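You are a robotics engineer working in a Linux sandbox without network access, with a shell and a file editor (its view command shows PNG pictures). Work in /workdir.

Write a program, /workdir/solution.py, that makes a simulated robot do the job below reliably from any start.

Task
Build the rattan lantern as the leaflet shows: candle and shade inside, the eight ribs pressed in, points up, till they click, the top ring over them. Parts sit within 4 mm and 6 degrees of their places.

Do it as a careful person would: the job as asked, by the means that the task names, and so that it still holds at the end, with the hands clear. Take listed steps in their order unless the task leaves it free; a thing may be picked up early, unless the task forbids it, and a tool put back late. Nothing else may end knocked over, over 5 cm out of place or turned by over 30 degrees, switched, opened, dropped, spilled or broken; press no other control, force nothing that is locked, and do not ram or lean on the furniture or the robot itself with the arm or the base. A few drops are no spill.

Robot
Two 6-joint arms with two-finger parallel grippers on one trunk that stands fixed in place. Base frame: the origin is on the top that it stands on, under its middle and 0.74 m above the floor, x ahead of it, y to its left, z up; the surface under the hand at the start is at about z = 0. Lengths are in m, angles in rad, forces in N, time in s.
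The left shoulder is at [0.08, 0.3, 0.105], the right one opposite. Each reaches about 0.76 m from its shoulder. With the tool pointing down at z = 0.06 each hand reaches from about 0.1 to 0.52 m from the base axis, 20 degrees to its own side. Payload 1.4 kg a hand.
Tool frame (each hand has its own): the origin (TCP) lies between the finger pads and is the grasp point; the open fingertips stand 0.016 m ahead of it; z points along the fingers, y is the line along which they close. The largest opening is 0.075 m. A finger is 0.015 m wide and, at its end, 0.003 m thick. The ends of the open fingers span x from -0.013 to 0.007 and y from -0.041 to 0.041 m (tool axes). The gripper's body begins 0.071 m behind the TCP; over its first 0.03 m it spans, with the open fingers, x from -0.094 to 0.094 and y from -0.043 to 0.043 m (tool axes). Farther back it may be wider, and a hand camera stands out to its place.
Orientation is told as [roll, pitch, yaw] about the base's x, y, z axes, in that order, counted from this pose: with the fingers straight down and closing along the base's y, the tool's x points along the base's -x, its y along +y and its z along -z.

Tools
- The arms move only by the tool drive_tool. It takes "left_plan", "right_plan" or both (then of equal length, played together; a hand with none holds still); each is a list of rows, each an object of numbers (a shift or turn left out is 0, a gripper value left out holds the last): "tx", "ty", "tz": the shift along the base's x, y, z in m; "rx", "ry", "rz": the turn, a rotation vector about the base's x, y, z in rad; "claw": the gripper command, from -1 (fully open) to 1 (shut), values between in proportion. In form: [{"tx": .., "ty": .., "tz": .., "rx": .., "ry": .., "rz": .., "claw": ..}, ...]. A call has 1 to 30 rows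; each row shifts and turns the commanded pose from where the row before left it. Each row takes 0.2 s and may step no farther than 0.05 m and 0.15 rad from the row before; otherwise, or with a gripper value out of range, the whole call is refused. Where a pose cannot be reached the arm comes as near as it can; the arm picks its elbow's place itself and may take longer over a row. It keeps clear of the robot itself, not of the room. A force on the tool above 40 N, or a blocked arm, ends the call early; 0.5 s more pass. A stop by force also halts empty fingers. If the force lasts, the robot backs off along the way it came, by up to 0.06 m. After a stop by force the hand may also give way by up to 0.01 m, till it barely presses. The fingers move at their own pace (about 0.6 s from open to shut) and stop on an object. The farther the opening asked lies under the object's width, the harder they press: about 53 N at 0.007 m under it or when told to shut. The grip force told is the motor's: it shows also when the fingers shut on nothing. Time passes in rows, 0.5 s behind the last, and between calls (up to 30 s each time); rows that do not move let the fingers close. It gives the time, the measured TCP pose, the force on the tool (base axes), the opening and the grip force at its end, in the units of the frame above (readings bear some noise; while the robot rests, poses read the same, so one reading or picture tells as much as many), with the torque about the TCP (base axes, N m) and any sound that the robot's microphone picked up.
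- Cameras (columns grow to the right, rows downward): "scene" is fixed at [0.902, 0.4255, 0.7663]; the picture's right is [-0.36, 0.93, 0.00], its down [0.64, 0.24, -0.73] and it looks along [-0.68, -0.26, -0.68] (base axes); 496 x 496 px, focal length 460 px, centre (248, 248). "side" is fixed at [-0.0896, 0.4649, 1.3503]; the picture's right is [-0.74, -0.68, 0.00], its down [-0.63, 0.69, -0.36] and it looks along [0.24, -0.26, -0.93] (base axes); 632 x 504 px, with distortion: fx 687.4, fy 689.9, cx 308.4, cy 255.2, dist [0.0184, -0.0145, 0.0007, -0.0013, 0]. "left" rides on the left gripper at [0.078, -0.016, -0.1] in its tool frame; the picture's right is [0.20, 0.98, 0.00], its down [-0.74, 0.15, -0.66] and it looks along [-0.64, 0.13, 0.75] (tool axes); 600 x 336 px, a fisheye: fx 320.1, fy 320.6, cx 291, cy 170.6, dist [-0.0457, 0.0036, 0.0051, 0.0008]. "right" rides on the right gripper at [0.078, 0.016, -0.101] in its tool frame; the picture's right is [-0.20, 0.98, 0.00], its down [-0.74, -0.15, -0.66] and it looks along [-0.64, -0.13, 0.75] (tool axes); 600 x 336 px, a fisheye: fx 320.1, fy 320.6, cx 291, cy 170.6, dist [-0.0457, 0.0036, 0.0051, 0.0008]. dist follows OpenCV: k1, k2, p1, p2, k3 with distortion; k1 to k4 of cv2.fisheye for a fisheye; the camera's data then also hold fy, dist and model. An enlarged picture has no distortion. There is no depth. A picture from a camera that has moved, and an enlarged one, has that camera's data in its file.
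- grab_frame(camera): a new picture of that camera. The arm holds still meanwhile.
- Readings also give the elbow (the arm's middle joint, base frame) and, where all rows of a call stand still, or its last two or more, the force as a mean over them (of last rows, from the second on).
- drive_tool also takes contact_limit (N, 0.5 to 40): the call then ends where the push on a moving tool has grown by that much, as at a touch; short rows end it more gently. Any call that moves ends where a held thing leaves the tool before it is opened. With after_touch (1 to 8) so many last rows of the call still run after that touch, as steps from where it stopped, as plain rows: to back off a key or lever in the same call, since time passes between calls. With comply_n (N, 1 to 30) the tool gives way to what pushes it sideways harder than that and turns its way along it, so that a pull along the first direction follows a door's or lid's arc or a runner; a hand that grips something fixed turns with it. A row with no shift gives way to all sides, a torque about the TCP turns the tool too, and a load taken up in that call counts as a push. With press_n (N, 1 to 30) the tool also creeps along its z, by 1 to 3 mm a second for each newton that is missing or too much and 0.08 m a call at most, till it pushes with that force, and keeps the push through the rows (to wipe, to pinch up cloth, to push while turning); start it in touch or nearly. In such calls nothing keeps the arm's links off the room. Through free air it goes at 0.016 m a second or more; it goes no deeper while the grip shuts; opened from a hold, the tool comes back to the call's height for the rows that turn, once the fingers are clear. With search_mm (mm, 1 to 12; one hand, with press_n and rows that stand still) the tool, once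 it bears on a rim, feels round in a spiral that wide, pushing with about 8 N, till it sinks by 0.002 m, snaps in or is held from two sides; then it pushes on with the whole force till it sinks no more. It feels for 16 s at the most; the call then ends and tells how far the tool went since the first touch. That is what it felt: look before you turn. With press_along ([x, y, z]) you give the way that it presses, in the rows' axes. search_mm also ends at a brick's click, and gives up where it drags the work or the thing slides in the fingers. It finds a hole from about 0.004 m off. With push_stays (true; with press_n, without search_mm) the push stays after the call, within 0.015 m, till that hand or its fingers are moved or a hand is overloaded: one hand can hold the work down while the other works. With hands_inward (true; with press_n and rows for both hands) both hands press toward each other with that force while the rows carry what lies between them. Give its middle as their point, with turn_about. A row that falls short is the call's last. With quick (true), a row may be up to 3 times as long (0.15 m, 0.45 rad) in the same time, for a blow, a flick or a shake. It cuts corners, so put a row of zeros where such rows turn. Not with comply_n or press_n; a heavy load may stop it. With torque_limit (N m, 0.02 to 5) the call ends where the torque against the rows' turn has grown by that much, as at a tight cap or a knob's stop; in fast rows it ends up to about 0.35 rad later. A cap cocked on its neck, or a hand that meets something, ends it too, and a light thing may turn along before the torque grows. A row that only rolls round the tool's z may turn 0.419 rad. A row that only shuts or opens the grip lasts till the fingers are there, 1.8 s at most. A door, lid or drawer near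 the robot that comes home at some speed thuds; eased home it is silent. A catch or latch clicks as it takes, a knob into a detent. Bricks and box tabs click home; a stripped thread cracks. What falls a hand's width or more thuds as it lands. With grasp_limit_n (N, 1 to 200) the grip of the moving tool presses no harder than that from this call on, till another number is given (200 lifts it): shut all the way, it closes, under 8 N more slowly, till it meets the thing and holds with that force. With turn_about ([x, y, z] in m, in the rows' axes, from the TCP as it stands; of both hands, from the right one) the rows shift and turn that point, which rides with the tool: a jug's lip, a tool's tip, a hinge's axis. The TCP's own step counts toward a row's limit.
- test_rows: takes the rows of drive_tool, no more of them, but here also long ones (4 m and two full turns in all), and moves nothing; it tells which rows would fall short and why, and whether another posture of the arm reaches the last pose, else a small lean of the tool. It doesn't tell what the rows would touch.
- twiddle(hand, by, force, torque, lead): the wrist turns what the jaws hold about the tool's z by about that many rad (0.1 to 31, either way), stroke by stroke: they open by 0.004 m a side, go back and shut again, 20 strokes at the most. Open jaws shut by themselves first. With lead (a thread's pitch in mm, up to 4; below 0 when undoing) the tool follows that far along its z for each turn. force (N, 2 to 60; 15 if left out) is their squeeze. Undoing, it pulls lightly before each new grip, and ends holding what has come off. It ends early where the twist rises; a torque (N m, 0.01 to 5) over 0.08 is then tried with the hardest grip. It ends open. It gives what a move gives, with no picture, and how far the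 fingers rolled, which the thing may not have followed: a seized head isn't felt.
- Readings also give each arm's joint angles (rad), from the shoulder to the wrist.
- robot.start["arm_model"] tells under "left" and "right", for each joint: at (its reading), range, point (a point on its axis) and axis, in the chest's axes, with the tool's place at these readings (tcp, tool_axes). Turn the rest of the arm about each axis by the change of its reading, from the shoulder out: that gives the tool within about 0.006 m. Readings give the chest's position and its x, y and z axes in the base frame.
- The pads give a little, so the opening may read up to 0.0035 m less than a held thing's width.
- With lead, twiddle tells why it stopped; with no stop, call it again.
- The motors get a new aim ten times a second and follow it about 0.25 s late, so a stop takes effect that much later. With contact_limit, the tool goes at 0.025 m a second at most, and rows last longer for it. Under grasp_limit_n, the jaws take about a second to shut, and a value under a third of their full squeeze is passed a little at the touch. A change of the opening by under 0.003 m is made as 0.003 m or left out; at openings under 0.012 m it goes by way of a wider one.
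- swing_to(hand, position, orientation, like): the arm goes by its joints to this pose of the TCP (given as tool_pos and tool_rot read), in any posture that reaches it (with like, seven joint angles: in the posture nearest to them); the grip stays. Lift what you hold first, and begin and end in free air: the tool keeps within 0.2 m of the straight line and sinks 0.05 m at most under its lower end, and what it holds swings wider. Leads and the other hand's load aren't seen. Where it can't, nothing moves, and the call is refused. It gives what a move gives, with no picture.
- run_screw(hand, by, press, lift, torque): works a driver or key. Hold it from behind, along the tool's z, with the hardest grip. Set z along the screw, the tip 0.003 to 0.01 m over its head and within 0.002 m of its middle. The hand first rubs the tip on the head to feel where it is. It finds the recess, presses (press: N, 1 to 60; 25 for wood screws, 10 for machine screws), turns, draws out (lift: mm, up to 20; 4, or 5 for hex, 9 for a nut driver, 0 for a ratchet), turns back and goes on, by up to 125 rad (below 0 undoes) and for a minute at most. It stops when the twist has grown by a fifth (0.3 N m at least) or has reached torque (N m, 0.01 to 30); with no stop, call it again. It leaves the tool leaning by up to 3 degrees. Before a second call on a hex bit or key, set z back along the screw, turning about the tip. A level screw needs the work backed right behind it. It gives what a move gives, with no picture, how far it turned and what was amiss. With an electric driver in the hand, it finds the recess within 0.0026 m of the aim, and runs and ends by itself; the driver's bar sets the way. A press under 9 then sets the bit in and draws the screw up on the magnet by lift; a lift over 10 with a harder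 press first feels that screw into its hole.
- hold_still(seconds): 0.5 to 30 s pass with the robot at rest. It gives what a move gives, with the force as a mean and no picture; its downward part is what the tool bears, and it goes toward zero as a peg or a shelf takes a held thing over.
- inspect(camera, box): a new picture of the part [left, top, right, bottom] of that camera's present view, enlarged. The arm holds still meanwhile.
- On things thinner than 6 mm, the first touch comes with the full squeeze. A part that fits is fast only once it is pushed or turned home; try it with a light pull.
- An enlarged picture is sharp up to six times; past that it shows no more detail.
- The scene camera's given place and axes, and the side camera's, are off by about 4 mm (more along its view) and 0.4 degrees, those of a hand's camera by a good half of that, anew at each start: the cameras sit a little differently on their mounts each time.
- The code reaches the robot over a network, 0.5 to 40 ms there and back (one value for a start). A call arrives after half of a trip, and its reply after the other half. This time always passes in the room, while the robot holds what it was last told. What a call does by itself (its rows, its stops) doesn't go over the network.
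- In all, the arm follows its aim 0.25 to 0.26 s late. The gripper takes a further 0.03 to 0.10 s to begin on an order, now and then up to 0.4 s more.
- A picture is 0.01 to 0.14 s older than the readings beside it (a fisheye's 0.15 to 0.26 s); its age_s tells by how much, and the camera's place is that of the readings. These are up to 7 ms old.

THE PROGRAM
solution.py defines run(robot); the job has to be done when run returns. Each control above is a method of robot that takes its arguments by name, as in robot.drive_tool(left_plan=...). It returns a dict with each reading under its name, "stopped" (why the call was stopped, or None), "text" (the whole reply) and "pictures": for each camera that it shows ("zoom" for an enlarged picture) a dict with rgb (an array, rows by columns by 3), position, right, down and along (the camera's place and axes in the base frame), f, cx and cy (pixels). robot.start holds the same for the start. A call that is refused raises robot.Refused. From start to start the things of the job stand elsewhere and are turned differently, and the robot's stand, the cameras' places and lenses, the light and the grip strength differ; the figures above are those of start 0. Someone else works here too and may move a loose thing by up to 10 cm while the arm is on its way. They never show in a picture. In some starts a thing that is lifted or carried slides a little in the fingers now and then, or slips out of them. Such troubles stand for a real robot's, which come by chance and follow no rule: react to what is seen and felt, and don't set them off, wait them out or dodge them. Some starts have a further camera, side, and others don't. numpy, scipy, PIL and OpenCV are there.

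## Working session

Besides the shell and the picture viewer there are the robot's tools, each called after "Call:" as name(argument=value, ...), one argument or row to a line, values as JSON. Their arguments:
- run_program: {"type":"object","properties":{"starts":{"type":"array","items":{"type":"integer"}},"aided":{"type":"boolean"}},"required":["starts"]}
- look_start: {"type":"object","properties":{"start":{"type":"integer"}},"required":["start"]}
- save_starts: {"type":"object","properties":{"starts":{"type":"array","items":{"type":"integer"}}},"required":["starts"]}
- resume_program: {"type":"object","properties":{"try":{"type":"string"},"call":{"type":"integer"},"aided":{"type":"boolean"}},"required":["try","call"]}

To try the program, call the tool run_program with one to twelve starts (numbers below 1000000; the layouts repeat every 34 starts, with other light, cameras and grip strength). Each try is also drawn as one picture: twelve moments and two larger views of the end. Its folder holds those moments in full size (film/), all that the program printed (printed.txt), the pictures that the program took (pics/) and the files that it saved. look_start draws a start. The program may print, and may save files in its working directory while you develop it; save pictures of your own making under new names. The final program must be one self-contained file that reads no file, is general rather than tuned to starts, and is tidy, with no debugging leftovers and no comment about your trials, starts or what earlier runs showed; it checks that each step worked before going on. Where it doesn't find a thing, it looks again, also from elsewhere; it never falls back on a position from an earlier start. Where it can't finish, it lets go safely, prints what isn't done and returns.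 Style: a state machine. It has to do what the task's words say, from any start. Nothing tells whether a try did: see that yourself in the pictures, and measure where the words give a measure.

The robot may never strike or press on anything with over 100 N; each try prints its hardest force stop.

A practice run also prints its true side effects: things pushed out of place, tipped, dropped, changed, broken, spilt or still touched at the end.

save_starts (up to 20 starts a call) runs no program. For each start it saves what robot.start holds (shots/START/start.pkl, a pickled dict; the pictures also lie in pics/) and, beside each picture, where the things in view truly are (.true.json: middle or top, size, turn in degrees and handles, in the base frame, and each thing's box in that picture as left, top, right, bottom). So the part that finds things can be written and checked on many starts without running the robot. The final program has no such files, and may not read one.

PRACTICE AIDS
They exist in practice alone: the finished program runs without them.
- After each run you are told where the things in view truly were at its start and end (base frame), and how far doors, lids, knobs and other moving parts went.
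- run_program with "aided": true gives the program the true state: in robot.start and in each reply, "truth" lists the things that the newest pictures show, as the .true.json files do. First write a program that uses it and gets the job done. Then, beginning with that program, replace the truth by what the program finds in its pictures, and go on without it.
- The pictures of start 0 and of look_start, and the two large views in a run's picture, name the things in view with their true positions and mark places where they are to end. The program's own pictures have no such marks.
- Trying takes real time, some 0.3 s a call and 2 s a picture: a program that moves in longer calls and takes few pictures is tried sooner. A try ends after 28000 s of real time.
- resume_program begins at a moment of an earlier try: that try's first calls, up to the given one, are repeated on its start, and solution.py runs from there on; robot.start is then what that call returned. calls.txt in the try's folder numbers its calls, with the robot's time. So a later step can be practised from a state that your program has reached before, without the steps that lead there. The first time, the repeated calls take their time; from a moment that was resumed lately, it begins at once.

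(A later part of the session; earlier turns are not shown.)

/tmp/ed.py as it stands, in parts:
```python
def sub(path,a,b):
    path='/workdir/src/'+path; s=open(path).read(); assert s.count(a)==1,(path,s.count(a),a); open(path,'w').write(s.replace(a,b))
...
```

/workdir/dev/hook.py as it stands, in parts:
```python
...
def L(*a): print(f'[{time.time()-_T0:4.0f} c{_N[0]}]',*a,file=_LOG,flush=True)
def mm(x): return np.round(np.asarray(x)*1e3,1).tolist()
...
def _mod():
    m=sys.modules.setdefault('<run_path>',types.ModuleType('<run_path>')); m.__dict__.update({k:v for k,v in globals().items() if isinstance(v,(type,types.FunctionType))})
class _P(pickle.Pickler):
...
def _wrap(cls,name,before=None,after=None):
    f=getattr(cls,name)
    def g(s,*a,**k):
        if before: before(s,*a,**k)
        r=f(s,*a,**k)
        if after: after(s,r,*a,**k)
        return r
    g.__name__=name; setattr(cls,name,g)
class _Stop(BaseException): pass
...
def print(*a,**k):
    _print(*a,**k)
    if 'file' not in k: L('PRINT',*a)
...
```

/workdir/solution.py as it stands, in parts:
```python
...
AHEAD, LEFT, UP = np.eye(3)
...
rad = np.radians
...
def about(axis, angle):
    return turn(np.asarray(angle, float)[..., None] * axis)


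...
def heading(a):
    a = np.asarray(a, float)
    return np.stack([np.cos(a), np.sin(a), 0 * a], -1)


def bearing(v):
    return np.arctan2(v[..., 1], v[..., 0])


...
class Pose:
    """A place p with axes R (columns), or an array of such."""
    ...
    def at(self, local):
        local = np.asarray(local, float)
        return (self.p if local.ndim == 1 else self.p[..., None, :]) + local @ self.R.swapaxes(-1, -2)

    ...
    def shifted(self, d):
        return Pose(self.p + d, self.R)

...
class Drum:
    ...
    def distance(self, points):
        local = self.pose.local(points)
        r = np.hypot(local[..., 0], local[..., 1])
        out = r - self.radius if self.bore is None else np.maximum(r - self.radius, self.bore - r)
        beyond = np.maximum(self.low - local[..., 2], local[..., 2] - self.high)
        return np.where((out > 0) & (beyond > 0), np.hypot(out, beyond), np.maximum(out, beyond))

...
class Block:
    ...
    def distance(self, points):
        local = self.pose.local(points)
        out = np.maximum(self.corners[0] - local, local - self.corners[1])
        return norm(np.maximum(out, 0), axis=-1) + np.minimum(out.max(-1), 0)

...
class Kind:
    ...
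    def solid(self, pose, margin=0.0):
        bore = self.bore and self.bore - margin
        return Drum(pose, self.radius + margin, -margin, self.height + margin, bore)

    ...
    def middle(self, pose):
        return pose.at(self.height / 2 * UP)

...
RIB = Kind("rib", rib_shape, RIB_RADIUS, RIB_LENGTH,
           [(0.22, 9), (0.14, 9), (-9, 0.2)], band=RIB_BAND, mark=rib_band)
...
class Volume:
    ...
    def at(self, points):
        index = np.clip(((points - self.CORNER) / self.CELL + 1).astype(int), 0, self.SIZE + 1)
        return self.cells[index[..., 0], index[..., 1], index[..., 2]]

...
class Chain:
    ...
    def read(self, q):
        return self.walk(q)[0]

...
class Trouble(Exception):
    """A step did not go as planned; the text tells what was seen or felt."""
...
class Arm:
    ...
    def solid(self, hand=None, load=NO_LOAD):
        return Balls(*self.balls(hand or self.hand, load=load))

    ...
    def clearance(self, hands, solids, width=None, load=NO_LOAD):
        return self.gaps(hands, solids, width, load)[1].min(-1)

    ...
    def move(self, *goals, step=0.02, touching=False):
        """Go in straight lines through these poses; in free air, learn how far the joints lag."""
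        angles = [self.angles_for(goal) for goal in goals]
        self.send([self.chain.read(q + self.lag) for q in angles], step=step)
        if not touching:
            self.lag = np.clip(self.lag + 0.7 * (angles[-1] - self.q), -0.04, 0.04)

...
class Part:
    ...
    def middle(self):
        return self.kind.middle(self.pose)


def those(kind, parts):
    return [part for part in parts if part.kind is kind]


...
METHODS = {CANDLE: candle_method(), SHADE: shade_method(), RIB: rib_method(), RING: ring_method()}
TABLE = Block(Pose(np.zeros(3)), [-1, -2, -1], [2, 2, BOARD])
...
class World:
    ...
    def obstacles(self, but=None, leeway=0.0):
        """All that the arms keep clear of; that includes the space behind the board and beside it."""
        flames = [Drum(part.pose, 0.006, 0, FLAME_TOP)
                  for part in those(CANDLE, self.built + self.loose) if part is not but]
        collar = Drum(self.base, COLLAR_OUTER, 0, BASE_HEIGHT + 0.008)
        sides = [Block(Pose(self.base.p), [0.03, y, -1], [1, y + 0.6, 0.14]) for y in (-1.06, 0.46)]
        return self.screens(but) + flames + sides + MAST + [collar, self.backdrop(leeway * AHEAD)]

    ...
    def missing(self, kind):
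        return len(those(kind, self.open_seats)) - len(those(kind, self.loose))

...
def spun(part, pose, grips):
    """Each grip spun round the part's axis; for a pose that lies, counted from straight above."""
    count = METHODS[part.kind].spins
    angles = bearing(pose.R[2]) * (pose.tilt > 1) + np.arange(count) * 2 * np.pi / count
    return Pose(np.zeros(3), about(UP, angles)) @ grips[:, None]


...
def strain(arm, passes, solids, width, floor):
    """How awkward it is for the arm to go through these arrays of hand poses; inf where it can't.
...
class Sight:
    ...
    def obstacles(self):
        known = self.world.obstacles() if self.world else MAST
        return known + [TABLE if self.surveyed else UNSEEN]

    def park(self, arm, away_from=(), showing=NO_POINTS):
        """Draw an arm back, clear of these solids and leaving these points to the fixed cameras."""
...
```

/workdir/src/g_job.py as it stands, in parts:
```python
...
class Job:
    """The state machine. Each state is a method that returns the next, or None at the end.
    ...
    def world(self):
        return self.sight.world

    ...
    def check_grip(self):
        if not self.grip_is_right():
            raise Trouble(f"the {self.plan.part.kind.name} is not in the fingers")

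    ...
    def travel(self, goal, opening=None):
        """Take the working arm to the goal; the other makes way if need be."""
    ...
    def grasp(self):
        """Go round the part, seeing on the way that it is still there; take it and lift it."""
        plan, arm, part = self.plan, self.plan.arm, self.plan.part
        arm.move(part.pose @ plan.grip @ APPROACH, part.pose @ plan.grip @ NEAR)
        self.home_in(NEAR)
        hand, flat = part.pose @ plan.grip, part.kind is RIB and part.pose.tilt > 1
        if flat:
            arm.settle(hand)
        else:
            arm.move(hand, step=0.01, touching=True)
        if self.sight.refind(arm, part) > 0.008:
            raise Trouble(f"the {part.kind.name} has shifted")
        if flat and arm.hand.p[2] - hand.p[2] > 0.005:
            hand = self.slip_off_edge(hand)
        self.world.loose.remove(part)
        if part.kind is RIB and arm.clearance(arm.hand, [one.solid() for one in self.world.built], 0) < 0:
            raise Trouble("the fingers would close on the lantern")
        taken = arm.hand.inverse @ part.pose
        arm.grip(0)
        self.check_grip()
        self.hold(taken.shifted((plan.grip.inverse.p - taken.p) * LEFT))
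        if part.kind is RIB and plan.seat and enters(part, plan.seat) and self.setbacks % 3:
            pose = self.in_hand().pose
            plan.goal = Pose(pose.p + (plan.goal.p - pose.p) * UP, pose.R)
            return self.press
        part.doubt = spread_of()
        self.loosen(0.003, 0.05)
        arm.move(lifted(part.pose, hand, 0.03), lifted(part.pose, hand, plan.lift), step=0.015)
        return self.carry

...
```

```bash
cd /workdir; cat > /tmp/e2.py <<'E'
exec(open('/tmp/ed.py').read())
sub('g_job.py','''        if part.kind is RIB and arm.clearance(arm.hand, [one.solid() for one in self.world.built], 0) < 0:
            raise Trouble("the fingers would close on the lantern")
''','''        if part.kind is RIB and any(rib.solid(0.014).distance(hand.p) < 0
                                    for rib in those(RIB, self.world.built)):
            raise Trouble("the fingers would close on a rib that is built in")
''')
E
python /tmp/e2.py
cat > dev/plant2.py <<'E'

# ===== parts planted behind the board (needs an aided run)
_R2=np.random.default_rng(int(time.time()*1e6)%2**32+os.getpid()); _WANT=[_OPT['PLANT2'][_R2.integers(len(_OPT['PLANT2']))]]; _TRUTH={}
_run1=run
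def run(robot):
    for t in robot.start.get('truth',[]): _TRUTH[t['name']]=t
    _run1(robot)
def _leaflet():
    t=_TRUTH['leaflet']; R=about(UP,rad(t['yaw']+90)); c=np.array(t['centre'])*[1,1,0]
    return Pose(c,R)@Pose(-t['size'][1]/2*AHEAD),t['size'][0]/2
def _target2(job,what,kind):
    front,half=_leaflet(); h=kind.height
    if what=='front': mid=front.at([-kind.radius-_R2.uniform(0.008,0.014),_R2.uniform(-half,half),0]); a=bearing(front.R[:,1])
    else:
        s=_R2.choice([-1,-1,1]); mid=front.at([_R2.uniform(0.0,0.07),s*(half+h/2+_R2.uniform(0.02,0.07)),0]); a=np.pi/2+_R2.normal(0,0.2)
    mid=mid+kind.radius*UP
    d=heading(a+np.pi*_R2.integers(2)); R=np.c_[np.cross(UP,d),UP,d]; R=np.c_[np.cross(R[:,1],d),R[:,1],d]
    return Pose(mid-h/2*d+0.006*UP,R)
_carry=Job.carry
def carry(s):
    plan=s.plan; arm=plan.arm; kind=plan.part.kind
    if _WANT and kind.name==_WANT[0][0] and plan.seat is not None and 'leaflet' in _TRUTH:
        grip=s.held.inverse; what=_WANT[0][1]; front,half=_leaflet()
        leaf=Block(front@Pose(0.012*AHEAD,about(LEFT,0.4)),[0,-half,0],[0.3,half,0.3])
        solids=s.world.obstacles(plan.part,[leaf])
        for k in range(80):
            goal=_target2(s,what,kind); hands=goal@spun(plan.part,goal,grip[None])
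            if kind.middle(goal)[0]-s.world.base.p[0]<0.17: continue
            cost=strain(arm,[hands,hands.shifted(0.05*UP-0.02*AHEAD)],solids,METHODS[kind].width+0.008,0.0)[0]
            if cost.min()<5: break
        else:
            L('no plant'); _WANT[0]=(kind.name,'side' if what=='front' else 'front'); return _carry(s)
        hand=hands[0][cost.argmin()]; up=hand.shifted(0.05*UP-0.02*AHEAD)
        if not arm.travel(up,solids+[TABLE]): s.sight.park(arm.other); arm.travel(up,solids+[TABLE])
        s.check_grip(); arm.move(hand.shifted(0.01*UP),hand,step=0.01,touching=True); arm.grip(METHODS[kind].width+0.01); _WANT.pop()
        print('PLANT',kind.name,what,np.round((kind.middle(goal)-s.world.base.p)[:2]*1e3).tolist(),'leaflet',mm(front.p-s.world.base.p))
        arm.move(up); arm.grip(0); raise Trouble('dropped')
    return _carry(s)
Job.carry=carry
_ch2=Job.choose
def choose(s):
    w=s.world
    if not _WANT and w.open_seats and w.open_seats[0].kind is RIB and w.missing(RIB) and not getattr(s,'cut',0):
        s.cut=1; ribs=those(RIB,w.loose); s.kept=ribs
        w.loose=[p for p in w.loose if p not in ribs]; w.racks+=[p.solid() for p in ribs]
        for seat in those(RIB,w.open_seats)[1:]: w.open_seats.remove(seat)
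        print('only the lost rib now'); return s.survey
    if not _WANT and (len(those(RIB,w.built))>=1 and getattr(s,'cut',0) and not those(RIB,w.open_seats) or s.plan.part.kind is not RIB and s.plan.part in w.built): print('RECOVERED'); raise _Stop()
    return _ch2(s)
Job.choose=choose
E
cat > dev/opt.py <<'E'
_OPT.update(PLANT2=[('rib','front'),('rib','side')],VIEWS=False,STOP=lambda s,n: s.setbacks>5)
E
grep -n "def _sv" -A8 dev/hook.py | head -3
python - <<'E'
s=open('/workdir/dev/hook.py').read()
if '_sv2' not in s:
    s+='''
def _sv2(s,views,kind,leeway=0):
    if leeway:
        import copy; _mod(); vs=[copy.copy(v) for v in views]
        for v in vs: v.log=None; v.__dict__.pop('clear',None)
        _P(open(f'views_{_N[0]}.pkl','wb')).dump((vs,s.world))
_wrap(Sight,'search',_sv2)
'''
    open('/workdir/dev/hook.py','w').write(s)
E
./build.sh dev/hook.py dev/plant2.py; python -m py_compile solution.py; cp /tmp/src_055/solution.py /tmp/x 2>/dev/null; ls /tmp/src_055 | head -3; cp runs/055_start6801/solution.py /tmp/solution_055.py
```

```text
73:def _sv(s,views,parts):
74-    if _OPT['VIEWS'] and len(views)>2:
75-        import copy; _mod(); vs=[copy.copy(v) for v in views]
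a_geom.py
b1_space.py
b_view.py
```

Call:
run_program(
  starts=[0,2,4,5,7,10,14,16,20,23,27,31],
  aided=true,
)

```text
start 0: the program ran to its end; ended at 996 s after 645 calls; force stops 0; side effects: none; picture: runs/056_start0/film.png
truly, at the start (base frame, m): battery candle middle [0.251, 0.382, 0.047], turned -117.0 degrees; woven shade middle [0.229, 0.511, 0.062], turned 80.0 degrees; top ring middle [0.395, 0.345, 0.017], turned -90.0 degrees; cane rib middle [0.285, -0.04, 0.084], turned -90.0 degrees; cane rib middle [0.285, -0.095, 0.084], turned -90.0 degrees; cane rib middle [0.285, -0.15, 0.084], turned -90.0 degrees; cane rib middle [0.285, -0.205, 0.084], turned -90.0 degrees; cane rib middle [0.37, -0.04, 0.084], turned -90.0 degrees; cane rib middle [0.37, -0.095, 0.084], turned -90.0 degrees; cane rib middle [0.37, -0.15, 0.084], turned -90.0 degrees; cane rib middle [0.37, -0.205, 0.084], turned -90.0 degrees; lantern base middle [0.32, 0.15, 0.024], turned -90.0 degrees; lantern work board middle [0.34, 0.15, 0.018], turned -90.0 degrees; leaflet middle [0.626, 0.228, 0.133], turned -88.0 degrees; teal work t-shirt middle [0.466, 0.698, 0.046], its own corners (two of the hem, then the upper outer ends) [[0.509, 0.797, 0.002], [0.49, 0.765, 0.002], [0.426, 0.795, 0.031], [0.44, 0.794, 0.004]], the middle of its top edge [0.445, 0.64, 0.079], 12% lying open
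truly, at the end (base frame, m): battery candle middle [0.321, 0.15, 0.069], turned 163.0 degrees; woven shade middle [0.321, 0.151, 0.084], turned -6.0 degrees; top ring middle [0.395, 0.345, 0.017], turned -90.0 degrees; cane rib middle [0.285, -0.04, 0.084], turned -90.0 degrees; cane rib middle [0.285, -0.095, 0.084], turned -90.0 degrees; cane rib middle [0.32, 0.207, 0.092], turned -19.0 degrees; cane rib middle [0.285, -0.205, 0.084], turned -90.0 degrees; cane rib middle [0.37, -0.04, 0.084], turned -90.0 degrees; cane rib middle [0.37, -0.095, 0.084], turned -90.0 degrees; cane rib middle [0.37, -0.15, 0.084], turned -90.0 degrees; cane rib middle [0.53, 0.035, 0.006], turned -178.0 degrees; lantern base middle [0.32, 0.15, 0.024], turned -90.0 degrees; lantern work board middle [0.34, 0.15, 0.018], turned -90.0 degrees; leaflet middle [0.626, 0.228, 0.133], turned -88.0 degrees; teal work t-shirt middle [0.466, 0.698, 0.046], its own corners (two of the hem, then the upper outer ends) [[0.509, 0.797, 0.002], [0.49, 0.765, 0.002], [0.426, 0.795, 0.031], [0.44, 0.794, 0.004]], the middle of its top edge [0.445, 0.64, 0.079], 12% lying open
PLANT rib front [206.0, -114.0] leaflet [213.7, 74.1, -9.0]
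carry: dropped
only the lost rib now
RECOVERED
stopped
1236 s, 645 calls

start 2: the program ran to its end; ended at 803 s after 539 calls; force stops 0; side effects: none; picture: runs/056_start2/film.png
truly, at the start (base frame, m): battery candle middle [0.202, 0.429, 0.047], turned 134.0 degrees; woven shade middle [0.31, 0.485, 0.062], turned -90.0 degrees; top ring middle [0.395, 0.345, 0.017], turned -90.0 degrees; cane rib middle [0.285, -0.04, 0.084], turned -90.0 degrees; cane rib middle [0.285, -0.095, 0.084], turned -90.0 degrees; cane rib middle [0.285, -0.15, 0.084], turned -90.0 degrees; cane rib middle [0.285, -0.205, 0.084], turned -90.0 degrees; cane rib middle [0.37, -0.04, 0.084], turned -90.0 degrees; cane rib middle [0.37, -0.095, 0.084], turned -90.0 degrees; cane rib middle [0.37, -0.15, 0.084], turned -90.0 degrees; cane rib middle [0.37, -0.205, 0.084], turned -90.0 degrees; lantern base middle [0.32, 0.15, 0.024], turned -90.0 degrees; lantern work board middle [0.34, 0.15, 0.018], turned -90.0 degrees; leaflet middle [0.631, 0.22, 0.133], turned -91.0 degrees; teal work t-shirt middle [0.466, 0.698, 0.046], its own corners (two of the hem, then the upper outer ends) [[0.509, 0.797, 0.002], [0.49, 0.765, 0.002], [0.426, 0.795, 0.031], [0.44, 0.794, 0.004]], the middle of its top edge [0.445, 0.64, 0.079], 12% lying open
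truly, at the end (base frame, m): battery candle middle [0.32, 0.149, 0.069], turned 34.0 degrees; woven shade middle [0.321, 0.15, 0.084], turned -155.0 degrees; top ring middle [0.395, 0.345, 0.017], turned -90.0 degrees; cane rib middle [0.285, -0.04, 0.084], turned -90.0 degrees; cane rib middle [0.285, -0.095, 0.084], turned -90.0 degrees; cane rib middle [0.32, 0.207, 0.092], turned -17.0 degrees; cane rib middle [0.285, -0.205, 0.084], turned -90.0 degrees; cane rib middle [0.37, -0.04, 0.084], turned -90.0 degrees; cane rib middle [0.37, -0.095, 0.084], turned -90.0 degrees; cane rib middle [0.37, -0.15, 0.084], turned -90.0 degrees; cane rib middle [0.542, -0.112, 0.006], turned 17.0 degrees; lantern base middle [0.32, 0.15, 0.024], turned -90.0 degrees; leaflet middle [0.631, 0.22, 0.133], turned -91.0 degrees; lantern work board middle [0.34, 0.15, 0.018], turned -90.0 degrees
PLANT rib side [222.0, -267.0] leaflet [217.9, 68.1, -9.0]
carry: dropped
only the lost rib now
RECOVERED
stopped
1172 s, 539 calls

start 4: the program ran to its end; ended at 1426 s after 1147 calls; force stops 0; side effects: none; picture: runs/056_start4/film.png
truly, at the start (base frame, m): battery candle middle [0.223, 0.351, 0.047], turned 127.0 degrees; woven shade middle [0.23, 0.499, 0.062], turned 135.0 degrees; top ring middle [0.395, 0.345, 0.017], turned -90.0 degrees; cane rib middle [0.285, -0.04, 0.084], turned -90.0 degrees; cane rib middle [0.285, -0.095, 0.084], turned -90.0 degrees; cane rib middle [0.285, -0.15, 0.084], turned -90.0 degrees; cane rib middle [0.285, -0.205, 0.084], turned -90.0 degrees; cane rib middle [0.37, -0.04, 0.084], turned -90.0 degrees; cane rib middle [0.37, -0.095, 0.084], turned -90.0 degrees; cane rib middle [0.37, -0.15, 0.084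], turned -90.0 degrees; cane rib middle [0.37, -0.205, 0.084], turned -90.0 degrees; lantern base middle [0.32, 0.15, 0.024], turned -90.0 degrees; leaflet middle [0.626, 0.242, 0.133], turned -86.0 degrees; lantern work board middle [0.34, 0.15, 0.018], turned -90.0 degrees; teal work t-shirt middle [0.466, 0.698, 0.046], its own corners (two of the hem, then the upper outer ends) [[0.509, 0.797, 0.002], [0.49, 0.765, 0.002], [0.426, 0.795, 0.031], [0.44, 0.794, 0.004]], the middle of its top edge [0.445, 0.64, 0.079], 12% lying open
truly, at the end (base frame, m): battery candle middle [0.32, 0.148, 0.069], turned 50.0 degrees; woven shade middle [0.32, 0.148, 0.084], turned 86.0 degrees; top ring middle [0.395, 0.345, 0.017], turned -90.0 degrees; cane rib middle [0.317, 0.205, 0.092], turned -30.0 degrees; cane rib middle [0.376, 0.15, 0.092], turned -28.0 degrees; cane rib middle [0.361, 0.109, 0.092], turned -69.0 degrees; cane rib middle [0.262, 0.147, 0.092], turned -25.0 degrees; cane rib middle [0.278, 0.187, 0.092], turned -31.0 degrees; cane rib middle [0.358, 0.19, 0.092], turned -71.0 degrees; cane rib middle [0.52, 0.036, 0.006], turned -176.0 degrees; cane rib middle [0.321, 0.091, 0.092], turned -65.0 degrees; teal work t-shirt middle [0.466, 0.698, 0.046], its own corners (two of the hem, then the upper outer ends) [[0.509, 0.797, 0.002], [0.49, 0.765, 0.002], [0.426, 0.795, 0.031], [0.44, 0.794, 0.004]], the middle of its top edge [0.445, 0.64, 0.079], 12% lying open; lantern base middle [0.319, 0.148, 0.024], turned -88.0 degrees; leaflet middle [0.626, 0.242, 0.133], turned -86.0 degrees; lantern work board middle [0.34, 0.15, 0.018], turned -90.0 degrees
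grasp: the left arm stopped in row 7 (left hand): the held thing left the tool; the commanded pose is now the measured one
PLANT rib front [203.0, -120.0] leaflet [207.3, 85.5, -9.0]
carry: dropped
approach: the rib is not where it was seen
choose: no arm can take the rib as it seems to lie
Traceback (most recent call last):
  File "solution.py", line 2607, in run
    try: job.run(getattr(job,name))
         ~~~~~~~^^^^^^^^^^^^^^^^^^^
  File "solution.py", line 2148, in run
    state = state()
  File "solution.py", line 2678, in choose
    if not _WANT and (len(those(RIB,w.built))>=1 and getattr(s,'cut',0) and not those(RIB,w.open_seats) or s.plan.part.kind is not RIB and s.plan.part in w.built): print('RECOVERED'); raise _Stop()
                                                                                                           ^^^^^^^^^^^
AttributeError: 'NoneType' object has no attribute 'part'

1613 s, 1147 calls

start 5: the program ran to its end; ended at 717 s after 476 calls; force stops 0; side effects: none; picture: runs/056_start5/film.png
truly, at the start (base frame, m): battery candle middle [0.212, 0.418, 0.047], turned -60.0 degrees; woven shade middle [0.31, 0.485, 0.062], turned -90.0 degrees; top ring middle [0.395, 0.345, 0.017], turned -90.0 degrees; cane rib middle [0.285, -0.04, 0.084], turned -90.0 degrees; cane rib middle [0.285, -0.095, 0.084], turned -90.0 degrees; cane rib middle [0.285, -0.15, 0.084], turned -90.0 degrees; cane rib middle [0.285, -0.205, 0.084], turned -90.0 degrees; cane rib middle [0.37, -0.04, 0.084], turned -90.0 degrees; cane rib middle [0.37, -0.095, 0.084], turned -90.0 degrees; cane rib middle [0.37, -0.15, 0.084], turned -90.0 degrees; cane rib middle [0.37, -0.205, 0.084], turned -90.0 degrees; lantern base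 middle [0.32, 0.15, 0.024], turned -90.0 degrees; lantern work board middle [0.34, 0.15, 0.018], turned -90.0 degrees; leaflet middle [0.627, 0.208, 0.133], turned -91.0 degrees; teal work t-shirt middle [0.466, 0.698, 0.046], its own corners (two of the hem, then the upper outer ends) [[0.509, 0.797, 0.002], [0.49, 0.765, 0.002], [0.426, 0.795, 0.031], [0.44, 0.794, 0.004]], the middle of its top edge [0.445, 0.64, 0.079], 12% lying open
truly, at the end (base frame, m): battery candle middle [0.32, 0.149, 0.069], turned -160.0 degrees; woven shade middle [0.32, 0.15, 0.084], turned -161.0 degrees; top ring middle [0.395, 0.345, 0.017], turned -90.0 degrees; cane rib middle [0.32, 0.207, 0.092], turned -40.0 degrees; cane rib middle [0.285, -0.095, 0.084], turned -90.0 degrees; cane rib middle [0.285, -0.15, 0.084], turned -90.0 degrees; cane rib middle [0.285, -0.205, 0.084], turned -90.0 degrees; cane rib middle [0.37, -0.04, 0.084], turned -90.0 degrees; cane rib middle [0.37, -0.095, 0.084], turned -90.0 degrees; cane rib middle [0.37, -0.15, 0.084], turned -90.0 degrees; cane rib middle [0.509, 0.039, 0.006], turned 179.0 degrees; lantern base middle [0.32, 0.15, 0.024], turned -90.0 degrees; lantern work board middle [0.34, 0.15, 0.018], turned -90.0 degrees; leaflet middle [0.627, 0.208, 0.133], turned -91.0 degrees; teal work t-shirt middle [0.466, 0.698, 0.046], its own corners (two of the hem, then the upper outer ends) [[0.509, 0.797, 0.002], [0.49, 0.765, 0.002], [0.426, 0.795, 0.031], [0.44, 0.794, 0.004]], the middle of its top edge [0.445, 0.64, 0.079], 12% lying open
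PLANT rib front [193.0, -115.0] leaflet [212.6, 63.5, -9.0]
carry: dropped
only the lost rib now
RECOVERED
stopped
1090 s, 476 calls

start 7: the program ran to its end; ended at 1390 s after 1150 calls; force stops 0; side effects: none; picture: runs/056_start7/film.png
truly, at the start (base frame, m): battery candle middle [0.275, 0.301, 0.047], turned -179.0 degrees; woven shade middle [0.248, 0.534, 0.062], turned 172.0 degrees; top ring middle [0.395, 0.345, 0.017], turned -90.0 degrees; cane rib middle [0.285, -0.04, 0.084], turned -90.0 degrees; cane rib middle [0.285, -0.095, 0.084], turned -90.0 degrees; cane rib middle [0.285, -0.15, 0.084], turned -90.0 degrees; cane rib middle [0.285, -0.205, 0.084], turned -90.0 degrees; cane rib middle [0.37, -0.04, 0.084], turned -90.0 degrees; cane rib middle [0.37, -0.095, 0.084], turned -90.0 degrees; cane rib middle [0.37, -0.15, 0.084], turned -90.0 degrees; cane rib middle [0.37, -0.205, 0.084], turned -90.0 degrees; lantern base middle [0.32, 0.15, 0.024], turned -90.0 degrees; lantern work board middle [0.34, 0.15, 0.018], turned -90.0 degrees; leaflet middle [0.617, 0.166, 0.133], turned -93.0 degrees; teal work t-shirt middle [0.466, 0.698, 0.046], its own corners (two of the hem, then the upper outer ends) [[0.509, 0.797, 0.002], [0.49, 0.765, 0.002], [0.426, 0.795, 0.031], [0.44, 0.794, 0.004]], the middle of its top edge [0.445, 0.64, 0.079], 12% lying open
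truly, at the end (base frame, m): battery candle middle [0.322, 0.149, 0.069], turned 131.0 degrees; woven shade middle [0.322, 0.149, 0.084], turned 87.0 degrees; top ring middle [0.321, 0.149, 0.144], turned -135.0 degrees; cane rib middle [0.361, 0.109, 0.092], turned -72.0 degrees; cane rib middle [0.28, 0.19, 0.092], turned -29.0 degrees; cane rib middle [0.361, 0.19, 0.092], turned -60.0 degrees; cane rib middle [0.264, 0.15, 0.092], turned -28.0 degrees; cane rib middle [0.378, 0.15, 0.092], turned -36.0 degrees; cane rib middle [0.32, 0.093, 0.092], turned -122.0 degrees; cane rib middle [0.28, 0.109, 0.092], turned 82.0 degrees; cane rib middle [0.321, 0.207, 0.092], turned -10.0 degrees; lantern work board middle [0.34, 0.15, 0.018], turned -90.0 degrees; lantern base middle [0.321, 0.15, 0.024], turned -90.0 degrees; teal work t-shirt middle [0.466, 0.698, 0.046], its own corners (two of the hem, then the upper outer ends) [[0.509, 0.797, 0.002], [0.49, 0.765, 0.002], [0.426, 0.795, 0.031], [0.44, 0.794, 0.004]], the middle of its top edge [0.445, 0.64, 0.079], 12% lying open
PLANT rib side [188.0, -329.0] leaflet [200.6, 22.8, -9.0]
carry: dropped
approach: the rib is not where it was seen
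The rib is laid down, to be taken anew.
RECOVERED
stopped
1554 s, 1150 calls

start 10: the program ran to its end; ended at 901 s after 860 calls; force stops 0; side effects: none; picture: runs/056_start10/film.png
truly, at the start (base frame, m): battery candle middle [0.364, 0.501, 0.047], turned 145.0 degrees; woven shade middle [0.215, 0.464, 0.062], turned -81.0 degrees; top ring middle [0.393, 0.373, 0.017], turned 86.0 degrees; cane rib middle [0.285, -0.04, 0.084], turned -90.0 degrees; cane rib middle [0.285, -0.095, 0.084], turned -90.0 degrees; cane rib middle [0.285, -0.15, 0.084], turned -90.0 degrees; cane rib middle [0.285, -0.205, 0.084], turned -90.0 degrees; cane rib middle [0.37, -0.04, 0.084], turned -90.0 degrees; cane rib middle [0.37, -0.095, 0.084], turned -90.0 degrees; cane rib middle [0.37, -0.15, 0.084], turned -90.0 degrees; cane rib middle [0.37, -0.205, 0.084], turned -90.0 degrees; lantern base middle [0.32, 0.15, 0.024], turned -90.0 degrees; leaflet middle [0.605, 0.198, 0.133], turned -89.0 degrees; lantern work board middle [0.34, 0.15, 0.018], turned -90.0 degrees; teal work t-shirt middle [0.466, 0.698, 0.046], its own corners (two of the hem, then the upper outer ends) [[0.509, 0.797, 0.002], [0.49, 0.765, 0.002], [0.426, 0.795, 0.031], [0.44, 0.794, 0.004]], the middle of its top edge [0.445, 0.64, 0.079], 12% lying open
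truly, at the end (base frame, m): battery candle middle [0.322, 0.149, 0.069], turned 76.0 degrees; woven shade middle [0.323, 0.149, 0.084], turned -175.0 degrees; top ring middle [0.32, 0.15, 0.144], turned 46.0 degrees; cane rib middle [0.378, 0.15, 0.092], turned -30.0 degrees; cane rib middle [0.361, 0.109, 0.092], turned -71.0 degrees; cane rib middle [0.264, 0.149, 0.092], turned -32.0 degrees; cane rib middle [0.321, 0.092, 0.092], turned -68.0 degrees; cane rib middle [0.28, 0.189, 0.092], turned -22.0 degrees; cane rib middle [0.361, 0.19, 0.092], turned -57.0 degrees; cane rib middle [0.281, 0.109, 0.092], turned -42.0 degrees; cane rib middle [0.32, 0.206, 0.092], turned -9.0 degrees; lantern work board middle [0.34, 0.15, 0.018], turned -90.0 degrees; lantern base middle [0.321, 0.149, 0.024], turned -90.0 degrees; leaflet middle [0.608, 0.199, 0.133], turned -89.0 degrees; teal work t-shirt middle [0.466, 0.698, 0.046], its own corners (two of the hem, then the upper outer ends) [[0.509, 0.797, 0.002], [0.49, 0.765, 0.002], [0.426, 0.795, 0.031], [0.44, 0.794, 0.004]], the middle of its top edge [0.445, 0.64, 0.079], 12% lying open
PLANT rib front [180.0, -154.0] leaflet [191.7, 46.4, -9.0]
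carry: dropped
RECOVERED
stopped
1239 s, 860 calls

start 14: the program ran to its end; ended at 698 s after 473 calls; force stops 0; side effects: none; picture: runs/056_start14/film.png
truly, at the start (base frame, m): battery candle middle [0.272, 0.273, 0.047], turned 35.0 degrees; woven shade middle [0.261, 0.514, 0.062], turned -21.0 degrees; top ring middle [0.395, 0.345, 0.017], turned -90.0 degrees; cane rib middle [0.285, -0.04, 0.084], turned -90.0 degrees; cane rib middle [0.285, -0.095, 0.084], turned -90.0 degrees; cane rib middle [0.285, -0.15, 0.084], turned -90.0 degrees; cane rib middle [0.285, -0.205, 0.084], turned -90.0 degrees; cane rib middle [0.37, -0.04, 0.084], turned -90.0 degrees; cane rib middle [0.37, -0.095, 0.084], turned -90.0 degrees; cane rib middle [0.37, -0.15, 0.084], turned -90.0 degrees; cane rib middle [0.37, -0.205, 0.084], turned -90.0 degrees; lantern base middle [0.32, 0.15, 0.024], turned -90.0 degrees; lantern work board middle [0.34, 0.15, 0.018], turned -90.0 degrees; leaflet middle [0.616, 0.12, 0.133], turned -95.0 degrees; teal work t-shirt middle [0.466, 0.698, 0.046], its own corners (two of the hem, then the upper outer ends) [[0.509, 0.797, 0.002], [0.49, 0.765, 0.002], [0.426, 0.795, 0.031], [0.44, 0.794, 0.004]], the middle of its top edge [0.445, 0.64, 0.079], 12% lying open
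truly, at the end (base frame, m): battery candle middle [0.32, 0.149, 0.069], turned -15.0 degrees; woven shade middle [0.321, 0.15, 0.084], turned -109.0 degrees; top ring middle [0.395, 0.345, 0.017], turned -90.0 degrees; cane rib middle [0.285, -0.04, 0.084], turned -90.0 degrees; cane rib middle [0.285, -0.095, 0.084], turned -90.0 degrees; cane rib middle [0.285, -0.15, 0.084], turned -90.0 degrees; cane rib middle [0.32, 0.207, 0.092], turned -2.0 degrees; cane rib middle [0.37, -0.04, 0.084], turned -90.0 degrees; cane rib middle [0.37, -0.095, 0.084], turned -90.0 degrees; cane rib middle [0.37, -0.15, 0.084], turned -90.0 degrees; cane rib middle [0.559, -0.164, 0.006], turned -160.0 degrees; lantern base middle [0.32, 0.15, 0.024], turned -90.0 degrees; leaflet middle [0.616, 0.12, 0.133], turned -95.0 degrees; lantern work board middle [0.34, 0.15, 0.018], turned -90.0 degrees
PLANT rib side [180.0, -333.0] leaflet [198.0, -19.3, -9.0]
carry: dropped
only the lost rib now
RECOVERED
stopped
1089 s, 473 calls

start 16: the program ran to its end; ended at 1252 s after 1066 calls; force stops 0; side effects: none; picture: runs/056_start16/film.png
truly, at the start (base frame, m): battery candle middle [0.199, 0.408, 0.047], turned -151.0 degrees; woven shade middle [0.309, 0.513, 0.062], turned 165.0 degrees; top ring middle [0.349, 0.341, 0.017], turned 4.0 degrees; cane rib middle [0.285, -0.04, 0.084], turned -90.0 degrees; cane rib middle [0.285, -0.095, 0.084], turned -90.0 degrees; cane rib middle [0.285, -0.15, 0.084], turned -90.0 degrees; cane rib middle [0.285, -0.205, 0.084], turned -90.0 degrees; cane rib middle [0.37, -0.04, 0.084], turned -90.0 degrees; cane rib middle [0.37, -0.095, 0.084], turned -90.0 degrees; cane rib middle [0.37, -0.15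, 0.084], turned -90.0 degrees; cane rib middle [0.37, -0.205, 0.084], turned -90.0 degrees; lantern base middle [0.32, 0.15, 0.024], turned -90.0 degrees; lantern work board middle [0.34, 0.15, 0.018], turned -90.0 degrees; leaflet middle [0.599, 0.147, 0.133], turned -89.0 degrees; teal work t-shirt middle [0.466, 0.698, 0.046], its own corners (two of the hem, then the upper outer ends) [[0.509, 0.797, 0.002], [0.49, 0.765, 0.002], [0.426, 0.795, 0.031], [0.44, 0.794, 0.004]], the middle of its top edge [0.445, 0.64, 0.079], 12% lying open
truly, at the end (base frame, m): battery candle middle [0.321, 0.15, 0.069], turned 111.0 degrees; woven shade middle [0.321, 0.151, 0.084], turned 101.0 degrees; top ring middle [0.319, 0.149, 0.144], turned 2.0 degrees; cane rib middle [0.278, 0.188, 0.092], turned -79.0 degrees; cane rib middle [0.362, 0.111, 0.092], turned -71.0 degrees; cane rib middle [0.263, 0.148, 0.092], turned -30.0 degrees; cane rib middle [0.322, 0.093, 0.092], turned -109.0 degrees; cane rib middle [0.377, 0.151, 0.092], turned -37.0 degrees; cane rib middle [0.359, 0.191, 0.092], turned -54.0 degrees; cane rib middle [0.318, 0.207, 0.092], turned -25.0 degrees; cane rib middle [0.281, 0.108, 0.092], turned 33.0 degrees; leaflet middle [0.602, 0.148, 0.133], turned -88.0 degrees; lantern work board middle [0.34, 0.15, 0.018], turned -90.0 degrees; lantern base middle [0.32, 0.15, 0.024], turned -88.0 degrees; teal work t-shirt middle [0.466, 0.698, 0.046], its own corners (two of the hem, then the upper outer ends) [[0.509, 0.797, 0.002], [0.49, 0.765, 0.002], [0.426, 0.795, 0.031], [0.44, 0.794, 0.004]], the middle of its top edge [0.445, 0.64, 0.079], 12% lying open
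PLANT rib side [229.0, -339.0] leaflet [183.3, -5.4, -9.0]
carry: dropped
approach: the rib is not where it was seen
The rib is laid down, to be taken anew.
RECOVERED
stopped
1497 s, 1066 calls

start 20: the program ran to its end; ended at 1282 s after 975 calls; force stops 0; side effects: none; picture: runs/056_start20/film.png
truly, at the start (base frame, m): battery candle middle [0.216, 0.38, 0.047], turned 0.0 degrees; woven shade middle [0.262, 0.509, 0.062], turned 27.0 degrees; top ring middle [0.395, 0.345, 0.017], turned -90.0 degrees; cane rib middle [0.285, -0.04, 0.084], turned -90.0 degrees; cane rib middle [0.285, -0.095, 0.084], turned -90.0 degrees; cane rib middle [0.285, -0.15, 0.084], turned -90.0 degrees; cane rib middle [0.285, -0.205, 0.084], turned -90.0 degrees; cane rib middle [0.37, -0.04, 0.084], turned -90.0 degrees; cane rib middle [0.37, -0.095, 0.084], turned -90.0 degrees; cane rib middle [0.37, -0.15, 0.084], turned -90.0 degrees; cane rib middle [0.37, -0.205, 0.084], turned -90.0 degrees; lantern base middle [0.32, 0.15, 0.024], turned -90.0 degrees; leaflet middle [0.616, 0.245, 0.133], turned -90.0 degrees; lantern work board middle [0.34, 0.15, 0.018], turned -90.0 degrees; teal work t-shirt middle [0.466, 0.698, 0.046], its own corners (two of the hem, then the upper outer ends) [[0.509, 0.797, 0.002], [0.49, 0.765, 0.002], [0.426, 0.795, 0.031], [0.44, 0.794, 0.004]], the middle of its top edge [0.445, 0.64, 0.079], 12% lying open
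truly, at the end (base frame, m): battery candle middle [0.321, 0.151, 0.069], turned -91.0 degrees; woven shade middle [0.321, 0.152, 0.084], turned -53.0 degrees; top ring middle [0.395, 0.345, 0.017], turned -90.0 degrees; cane rib middle [0.377, 0.151, 0.092], turned -31.0 degrees; cane rib middle [0.28, 0.192, 0.092], turned -29.0 degrees; cane rib middle [0.321, 0.208, 0.092], turned -17.0 degrees; cane rib middle [0.36, 0.11, 0.092], turned -58.0 degrees; cane rib middle [0.263, 0.152, 0.092], turned -36.0 degrees; cane rib middle [0.512, -0.058, 0.017], turned 105.0 degrees; cane rib middle [0.527, -0.073, 0.006], turned -177.0 degrees; cane rib middle [0.361, 0.191, 0.092], turned -57.0 degrees; lantern base middle [0.32, 0.151, 0.024], turned -91.0 degrees; lantern work board middle [0.34, 0.15, 0.018], turned -90.0 degrees; leaflet middle [0.616, 0.245, 0.133], turned -90.0 degrees
PLANT rib side [198.0, -216.0] leaflet [194.4, 92.1, -9.0]
carry: dropped
carry: the right arm stopped in row 6 (right hand): the held thing left the tool; the commanded pose is now the measured one
approach: the rib is not where it was seen
only the lost rib now
approach: the rib is not where it was seen
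RECOVERED
stopped
1553 s, 975 calls

start 23: the program ran to its end; ended at 751 s after 496 calls; force stops 0; side effects: none; picture: runs/056_start23/film.png
truly, at the start (base frame, m): battery candle middle [0.241, 0.353, 0.047], turned 81.0 degrees; woven shade middle [0.306, 0.514, 0.062], turned -141.0 degrees; top ring middle [0.395, 0.345, 0.017], turned -90.0 degrees; cane rib middle [0.285, -0.04, 0.084], turned -90.0 degrees; cane rib middle [0.285, -0.095, 0.084], turned -90.0 degrees; cane rib middle [0.285, -0.15, 0.084], turned -90.0 degrees; cane rib middle [0.285, -0.205, 0.084], turned -90.0 degrees; cane rib middle [0.37, -0.04, 0.084], turned -90.0 degrees; cane rib middle [0.37, -0.095, 0.084], turned -90.0 degrees; cane rib middle [0.37, -0.15, 0.084], turned -90.0 degrees; cane rib middle [0.37, -0.205, 0.084], turned -90.0 degrees; lantern base middle [0.32, 0.15, 0.024], turned -90.0 degrees; lantern work board middle [0.34, 0.15, 0.018], turned -90.0 degrees; leaflet middle [0.616, 0.114, 0.133], turned -88.0 degrees; teal work t-shirt middle [0.466, 0.698, 0.046], its own corners (two of the hem, then the upper outer ends) [[0.509, 0.797, 0.002], [0.49, 0.765, 0.002], [0.426, 0.795, 0.031], [0.44, 0.794, 0.004]], the middle of its top edge [0.445, 0.64, 0.079], 12% lying open
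truly, at the end (base frame, m): battery candle middle [0.32, 0.149, 0.069], turned 0.0 degrees; woven shade middle [0.319, 0.15, 0.084], turned 147.0 degrees; top ring middle [0.393, 0.346, 0.017], turned -90.0 degrees; cane rib middle [0.285, -0.04, 0.084], turned -90.0 degrees; cane rib middle [0.376, 0.15, 0.092], turned -30.0 degrees; cane rib middle [0.285, -0.15, 0.084], turned -90.0 degrees; cane rib middle [0.285, -0.205, 0.084], turned -90.0 degrees; cane rib middle [0.522, 0.423, 0.006], turned 164.0 degrees; cane rib middle [0.37, -0.095, 0.084], turned -90.0 degrees; cane rib middle [0.37, -0.15, 0.084], turned -90.0 degrees; cane rib middle [0.37, -0.205, 0.084], turned -90.0 degrees; lantern base middle [0.319, 0.15, 0.024], turned -90.0 degrees; lantern work board middle [0.34, 0.15, 0.018], turned -90.0 degrees; leaflet middle [0.616, 0.114, 0.133], turned -88.0 degrees
PLANT rib side [204.0, 272.0] leaflet [206.1, -38.4, -9.0]
carry: dropped
only the lost rib now
RECOVERED
stopped
1140 s, 496 calls

start 27: the program ran to its end; ended at 947 s after 950 calls; force stops 0; side effects: none; picture: runs/056_start27/film.png
truly, at the start (base frame, m): battery candle middle [0.213, 0.37, 0.047], turned 29.0 degrees; woven shade middle [0.255, 0.494, 0.062], turned 60.0 degrees; top ring middle [0.395, 0.345, 0.017], turned -90.0 degrees; cane rib middle [0.285, -0.04, 0.084], turned -90.0 degrees; cane rib middle [0.285, -0.095, 0.084], turned -90.0 degrees; cane rib middle [0.285, -0.15, 0.084], turned -90.0 degrees; cane rib middle [0.285, -0.205, 0.084], turned -90.0 degrees; cane rib middle [0.37, -0.04, 0.084], turned -90.0 degrees; cane rib middle [0.37, -0.095, 0.084], turned -90.0 degrees; cane rib middle [0.37, -0.15, 0.084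], turned -90.0 degrees; cane rib middle [0.37, -0.205, 0.084], turned -90.0 degrees; lantern base middle [0.32, 0.15, 0.024], turned -90.0 degrees; lantern work board middle [0.34, 0.15, 0.018], turned -90.0 degrees; leaflet middle [0.618, 0.19, 0.133], turned -88.0 degrees; teal work t-shirt middle [0.466, 0.698, 0.046], its own corners (two of the hem, then the upper outer ends) [[0.509, 0.797, 0.002], [0.49, 0.765, 0.002], [0.426, 0.795, 0.031], [0.44, 0.794, 0.004]], the middle of its top edge [0.445, 0.64, 0.079], 12% lying open
truly, at the end (base frame, m): battery candle middle [0.321, 0.15, 0.069], turned -59.0 degrees; woven shade middle [0.322, 0.15, 0.084], turned -10.0 degrees; top ring middle [0.321, 0.151, 0.144], turned -135.0 degrees; cane rib middle [0.361, 0.11, 0.092], turned -71.0 degrees; cane rib middle [0.264, 0.15, 0.092], turned -28.0 degrees; cane rib middle [0.321, 0.207, 0.092], turned -18.0 degrees; cane rib middle [0.321, 0.093, 0.092], turned -62.0 degrees; cane rib middle [0.378, 0.15, 0.092], turned -35.0 degrees; cane rib middle [0.28, 0.191, 0.092], turned -19.0 degrees; cane rib middle [0.361, 0.191, 0.092], turned -57.0 degrees; cane rib middle [0.28, 0.11, 0.092], turned -71.0 degrees; lantern base middle [0.321, 0.15, 0.024], turned -90.0 degrees; leaflet middle [0.618, 0.19, 0.133], turned -88.0 degrees; lantern work board middle [0.34, 0.15, 0.018], turned -90.0 degrees; teal work t-shirt middle [0.466, 0.698, 0.046], its own corners (two of the hem, then the upper outer ends) [[0.509, 0.797, 0.002], [0.49, 0.765, 0.002], [0.426, 0.795, 0.031], [0.44, 0.794, 0.004]], the middle of its top edge [0.445, 0.64, 0.079], 12% lying open
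PLANT rib front [194.0, -167.0] leaflet [200.8, 37.1, -9.0]
carry: dropped
RECOVERED
stopped
1340 s, 950 calls

start 31: the program ran to its end; ended at 853 s after 805 calls; force stops 0; side effects: none; picture: runs/056_start31/film.png
truly, at the start (base frame, m): battery candle middle [0.225, 0.347, 0.047], turned -136.0 degrees; woven shade middle [0.27, 0.504, 0.062], turned 17.0 degrees; top ring middle [0.412, 0.334, 0.017], turned -90.0 degrees; cane rib middle [0.285, -0.04, 0.084], turned -90.0 degrees; cane rib middle [0.285, -0.095, 0.084], turned -90.0 degrees; cane rib middle [0.285, -0.15, 0.084], turned -90.0 degrees; cane rib middle [0.285, -0.205, 0.084], turned -90.0 degrees; cane rib middle [0.37, -0.04, 0.084], turned -90.0 degrees; cane rib middle [0.37, -0.095, 0.084], turned -90.0 degrees; cane rib middle [0.37, -0.15, 0.084], turned -90.0 degrees; cane rib middle [0.37, -0.205, 0.084], turned -90.0 degrees; lantern base middle [0.32, 0.15, 0.024], turned -90.0 degrees; lantern work board middle [0.34, 0.15, 0.018], turned -90.0 degrees; leaflet middle [0.62, 0.1, 0.133], turned -87.0 degrees; teal work t-shirt middle [0.466, 0.698, 0.046], its own corners (two of the hem, then the upper outer ends) [[0.509, 0.797, 0.002], [0.49, 0.765, 0.002], [0.426, 0.795, 0.031], [0.44, 0.794, 0.004]], the middle of its top edge [0.445, 0.64, 0.079], 12% lying open
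truly, at the end (base frame, m): battery candle middle [0.32, 0.149, 0.069], turned 146.0 degrees; woven shade middle [0.321, 0.149, 0.084], turned -52.0 degrees; top ring middle [0.319, 0.151, 0.144], turned -134.0 degrees; cane rib middle [0.376, 0.151, 0.092], turned -29.0 degrees; cane rib middle [0.36, 0.11, 0.092], turned -71.0 degrees; cane rib middle [0.262, 0.148, 0.092], turned -30.0 degrees; cane rib middle [0.32, 0.093, 0.092], turned -74.0 degrees; cane rib middle [0.278, 0.189, 0.092], turned -21.0 degrees; cane rib middle [0.359, 0.191, 0.092], turned -72.0 degrees; cane rib middle [0.28, 0.108, 0.092], turned -57.0 degrees; cane rib middle [0.318, 0.207, 0.092], turned -9.0 degrees; lantern base middle [0.319, 0.15, 0.024], turned -89.0 degrees; lantern work board middle [0.339, 0.15, 0.018], turned -90.0 degrees; teal work t-shirt middle [0.466, 0.698, 0.046], its own corners (two of the hem, then the upper outer ends) [[0.509, 0.797, 0.002], [0.49, 0.765, 0.002], [0.426, 0.795, 0.031], [0.44, 0.794, 0.004]], the middle of its top edge [0.445, 0.64, 0.079], 12% lying open; leaflet middle [0.621, 0.1, 0.133], turned -87.0 degrees
PLANT rib front [193.0, -186.0] leaflet [204.3, -51.5, -9.0]
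carry: dropped
RECOVERED
stopped
1150 s, 805 calls
```

```bash
cd /workdir; R=runs/056_start4; n=$(grep -n "PLANT" $R/log.txt | head -1 | cut -d: -f1); tail -n +$n $R/log.txt | grep -E "PRINT|cand|STATE (survey|choose)|plan c|rib 0|rightness" | grep -v "rib 0.[0-3]" | awk '/STATE survey/{s=1} /plan c/{print; s=0} s||/PRINT/' | cut -c1-260 | tail -45; ls $R/*.pkl | tail -8
```

```text
[1439 c957]    rightness 0.22 own 0.25
[1439 c957]    rightness -0.19 own 0.04
[1441 c957]    rightness 0.04 own 0.17
[1441 c957]    rightness 0.10 own 0.12
[1441 c957]    rightness 0.11 own 0.25
[1441 c957]    rightness 0.22 own 0.25
[1441 c957]    rightness 0.10 own 0.12
[1441 c957]    rightness 0.11 own 0.25
[1441 c957]    rightness 0.22 own 0.25
[1441 c957]    rightness 0.10 own 0.12
[1488 c1009]    cand rib [(0.06, [284, -56, 9], 1), (0.05, [280, -84, -3], 1)]
[1489 c1009]    cand rib [(0.11, [533, -14, 1], 55), (0.1, [530, -2, 0], 56), (0.1, [270, -125, 8], 54), (0.07, [515, 111, 8], 71), (0.06, [268, -180, 10], 70), (0.06, [526, 5, 5], 52), (0.06, [283, -167, 17], 79), (0.06, [357, -94, 6], 87), (0.05, [430, 136, 
[1493 c1009]    rightness 0.25 own 0.34
[1493 c1009]    rightness -0.05 own 0.11
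[1493 c1009]    rightness 0.25 own 0.34
[1493 c1009]    rightness 0.25 own 0.34
[1568 c1098]    cand rib []
[1568 c1098]    cand rib [(0.12, [281, -177, 15], 73), (0.07, [278, -220, 15], 85), (0.07, [274, 34, 16], 76), (0.06, [286, -216, 7], 68), (0.06, [282, 35, 29], 77), (0.04, [427, 140, 4], 90), (0.04, [383, 132, 4], 90), (0.04, [275, -131, 8], 36)]
[1569 c1098]    f375 rib 0.63 le60/86 le37/86 ri45/65 ri64/89 ri26/47 at [272.8, -197.0, 21.7] d [-8.5, -20.1, 6.5] tilt [-2.8, 57.0] sd [1.1, 1.2, 1.6, 13.1]
[1570 c1098]    f376 rib 0.64 le62/92 le32/89 ri54/75 ri69/89 ri22/29 at [263.9, -43.7, 36.4] d [-16.2, -9.5, -21.7] tilt [3.8, -56.8] sd [1.4, 1.2, 2.1, 12.2]
[1570 c1098]    rightness 0.04 own 0.15
[1570 c1098]    rightness 0.00 own 0.13
[1570 c1098]    f377 rib 0.57 le38/77 le52/72 ri35/76 ri31/74 ri52/71 at [273.4, -218.3, 21.5] d [-4.3, 1.4, 6.2] tilt [0.4, 57.3] sd [1.2, 1.2, 2.0, 11.2]
[1571 c1098]    f378 rib 0.56 le40/81 le57/79 ri28/79 ri31/79 ri62/72 at [273.3, -66.3, 20.6] d [-6.0, 4.9, -6.5] tilt [-0.5, -57.3] sd [1.2, 1.2, 2.0, 9.9]
[1571 c1098]    rightness 0.03 own 0.10
[1571 c1098]    rightness -0.03 own 0.07
[1573 c1098]    f380 rib 0.51 ri49/80 le28/77 le39/75 ri53/79 le28/77 at [272.5, -144.0, 25.7] d [-9.7, -34.2, -27.1] tilt [0.2, 57.3] sd [1.1, 1.3, 1.5, 6.3]
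[1573 c1098]    rightness 0.12 own 0.22
[1573 c1098]    rightness -0.06 own 0.11
[1573 c1098]    rightness 0.04 own 0.15
[1573 c1098]    rightness 0.03 own 0.10
[1573 c1098]    rightness -0.06 own 0.11
[1573 c1098]    rightness 0.04 own 0.15
[1573 c1098]    rightness 0.03 own 0.10
[1573 c1098]    rightness -0.06 own 0.11
[1609 c1147]    cand rib [(0.05, [291, -80, -3], 0), (0.04, [521, 14, -3], 1), (0.04, [517, 34, -3], 0)]
[1611 c1147]    cand rib [(0.33, [527, -41, 6], 90), (0.12, [530, 55, 2], 74), (0.12, [519, 185, 5], 90), (0.11, [523, 0, 3], 72), (0.09, [587, -72, 5], 89), (0.09, [514, -32, 8], 88), (0.08, [263, -178, 12], 72), (0.08, [531, -21, 4], 71), (0.08, [522, 59, -2
[1612 c1147]    f384 rib 0.57 le48/93 ri46/93 le46/93 le62/92 le59/92 at [525.9, -33.9, 6.8] d [-1.4, 7.0, 0.9] tilt [-3.4, 57.2] sd [1.5, 1.2, 1.7, 8.0]
[1613 c1147]    f385 rib 0.71 le56/93 ri65/93 le58/93 le75/92 le77/92 at [519.1, 110.4, 3.5] d [4.9, 2.9, -3.5] tilt [3.7, -57.2] sd [1.1, 1.1, 1.2, 6.9]
[1613 c1147]    rightness -0.26 own 0.05
[1613 c1147]    rightness 0.69 own 0.76
[1613 c1147]    rightness 0.69 own 0.76
[1613 c1147]    rightness 0.69 own 0.76
[1613 c1147] PRINT Traceback (most recent call last):
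[1613 c1147] PRINT 1613 s, 1147 calls
runs/056_start4/st_731_align.pkl
runs/056_start4/st_741_insert.pkl
runs/056_start4/st_758_choose.pkl
runs/056_start4/st_772_survey.pkl
runs/056_start4/st_933_choose.pkl
runs/056_start4/st_937_survey.pkl
runs/056_start4/st_99_choose.pkl
runs/056_start4/views_1147.pkl
```

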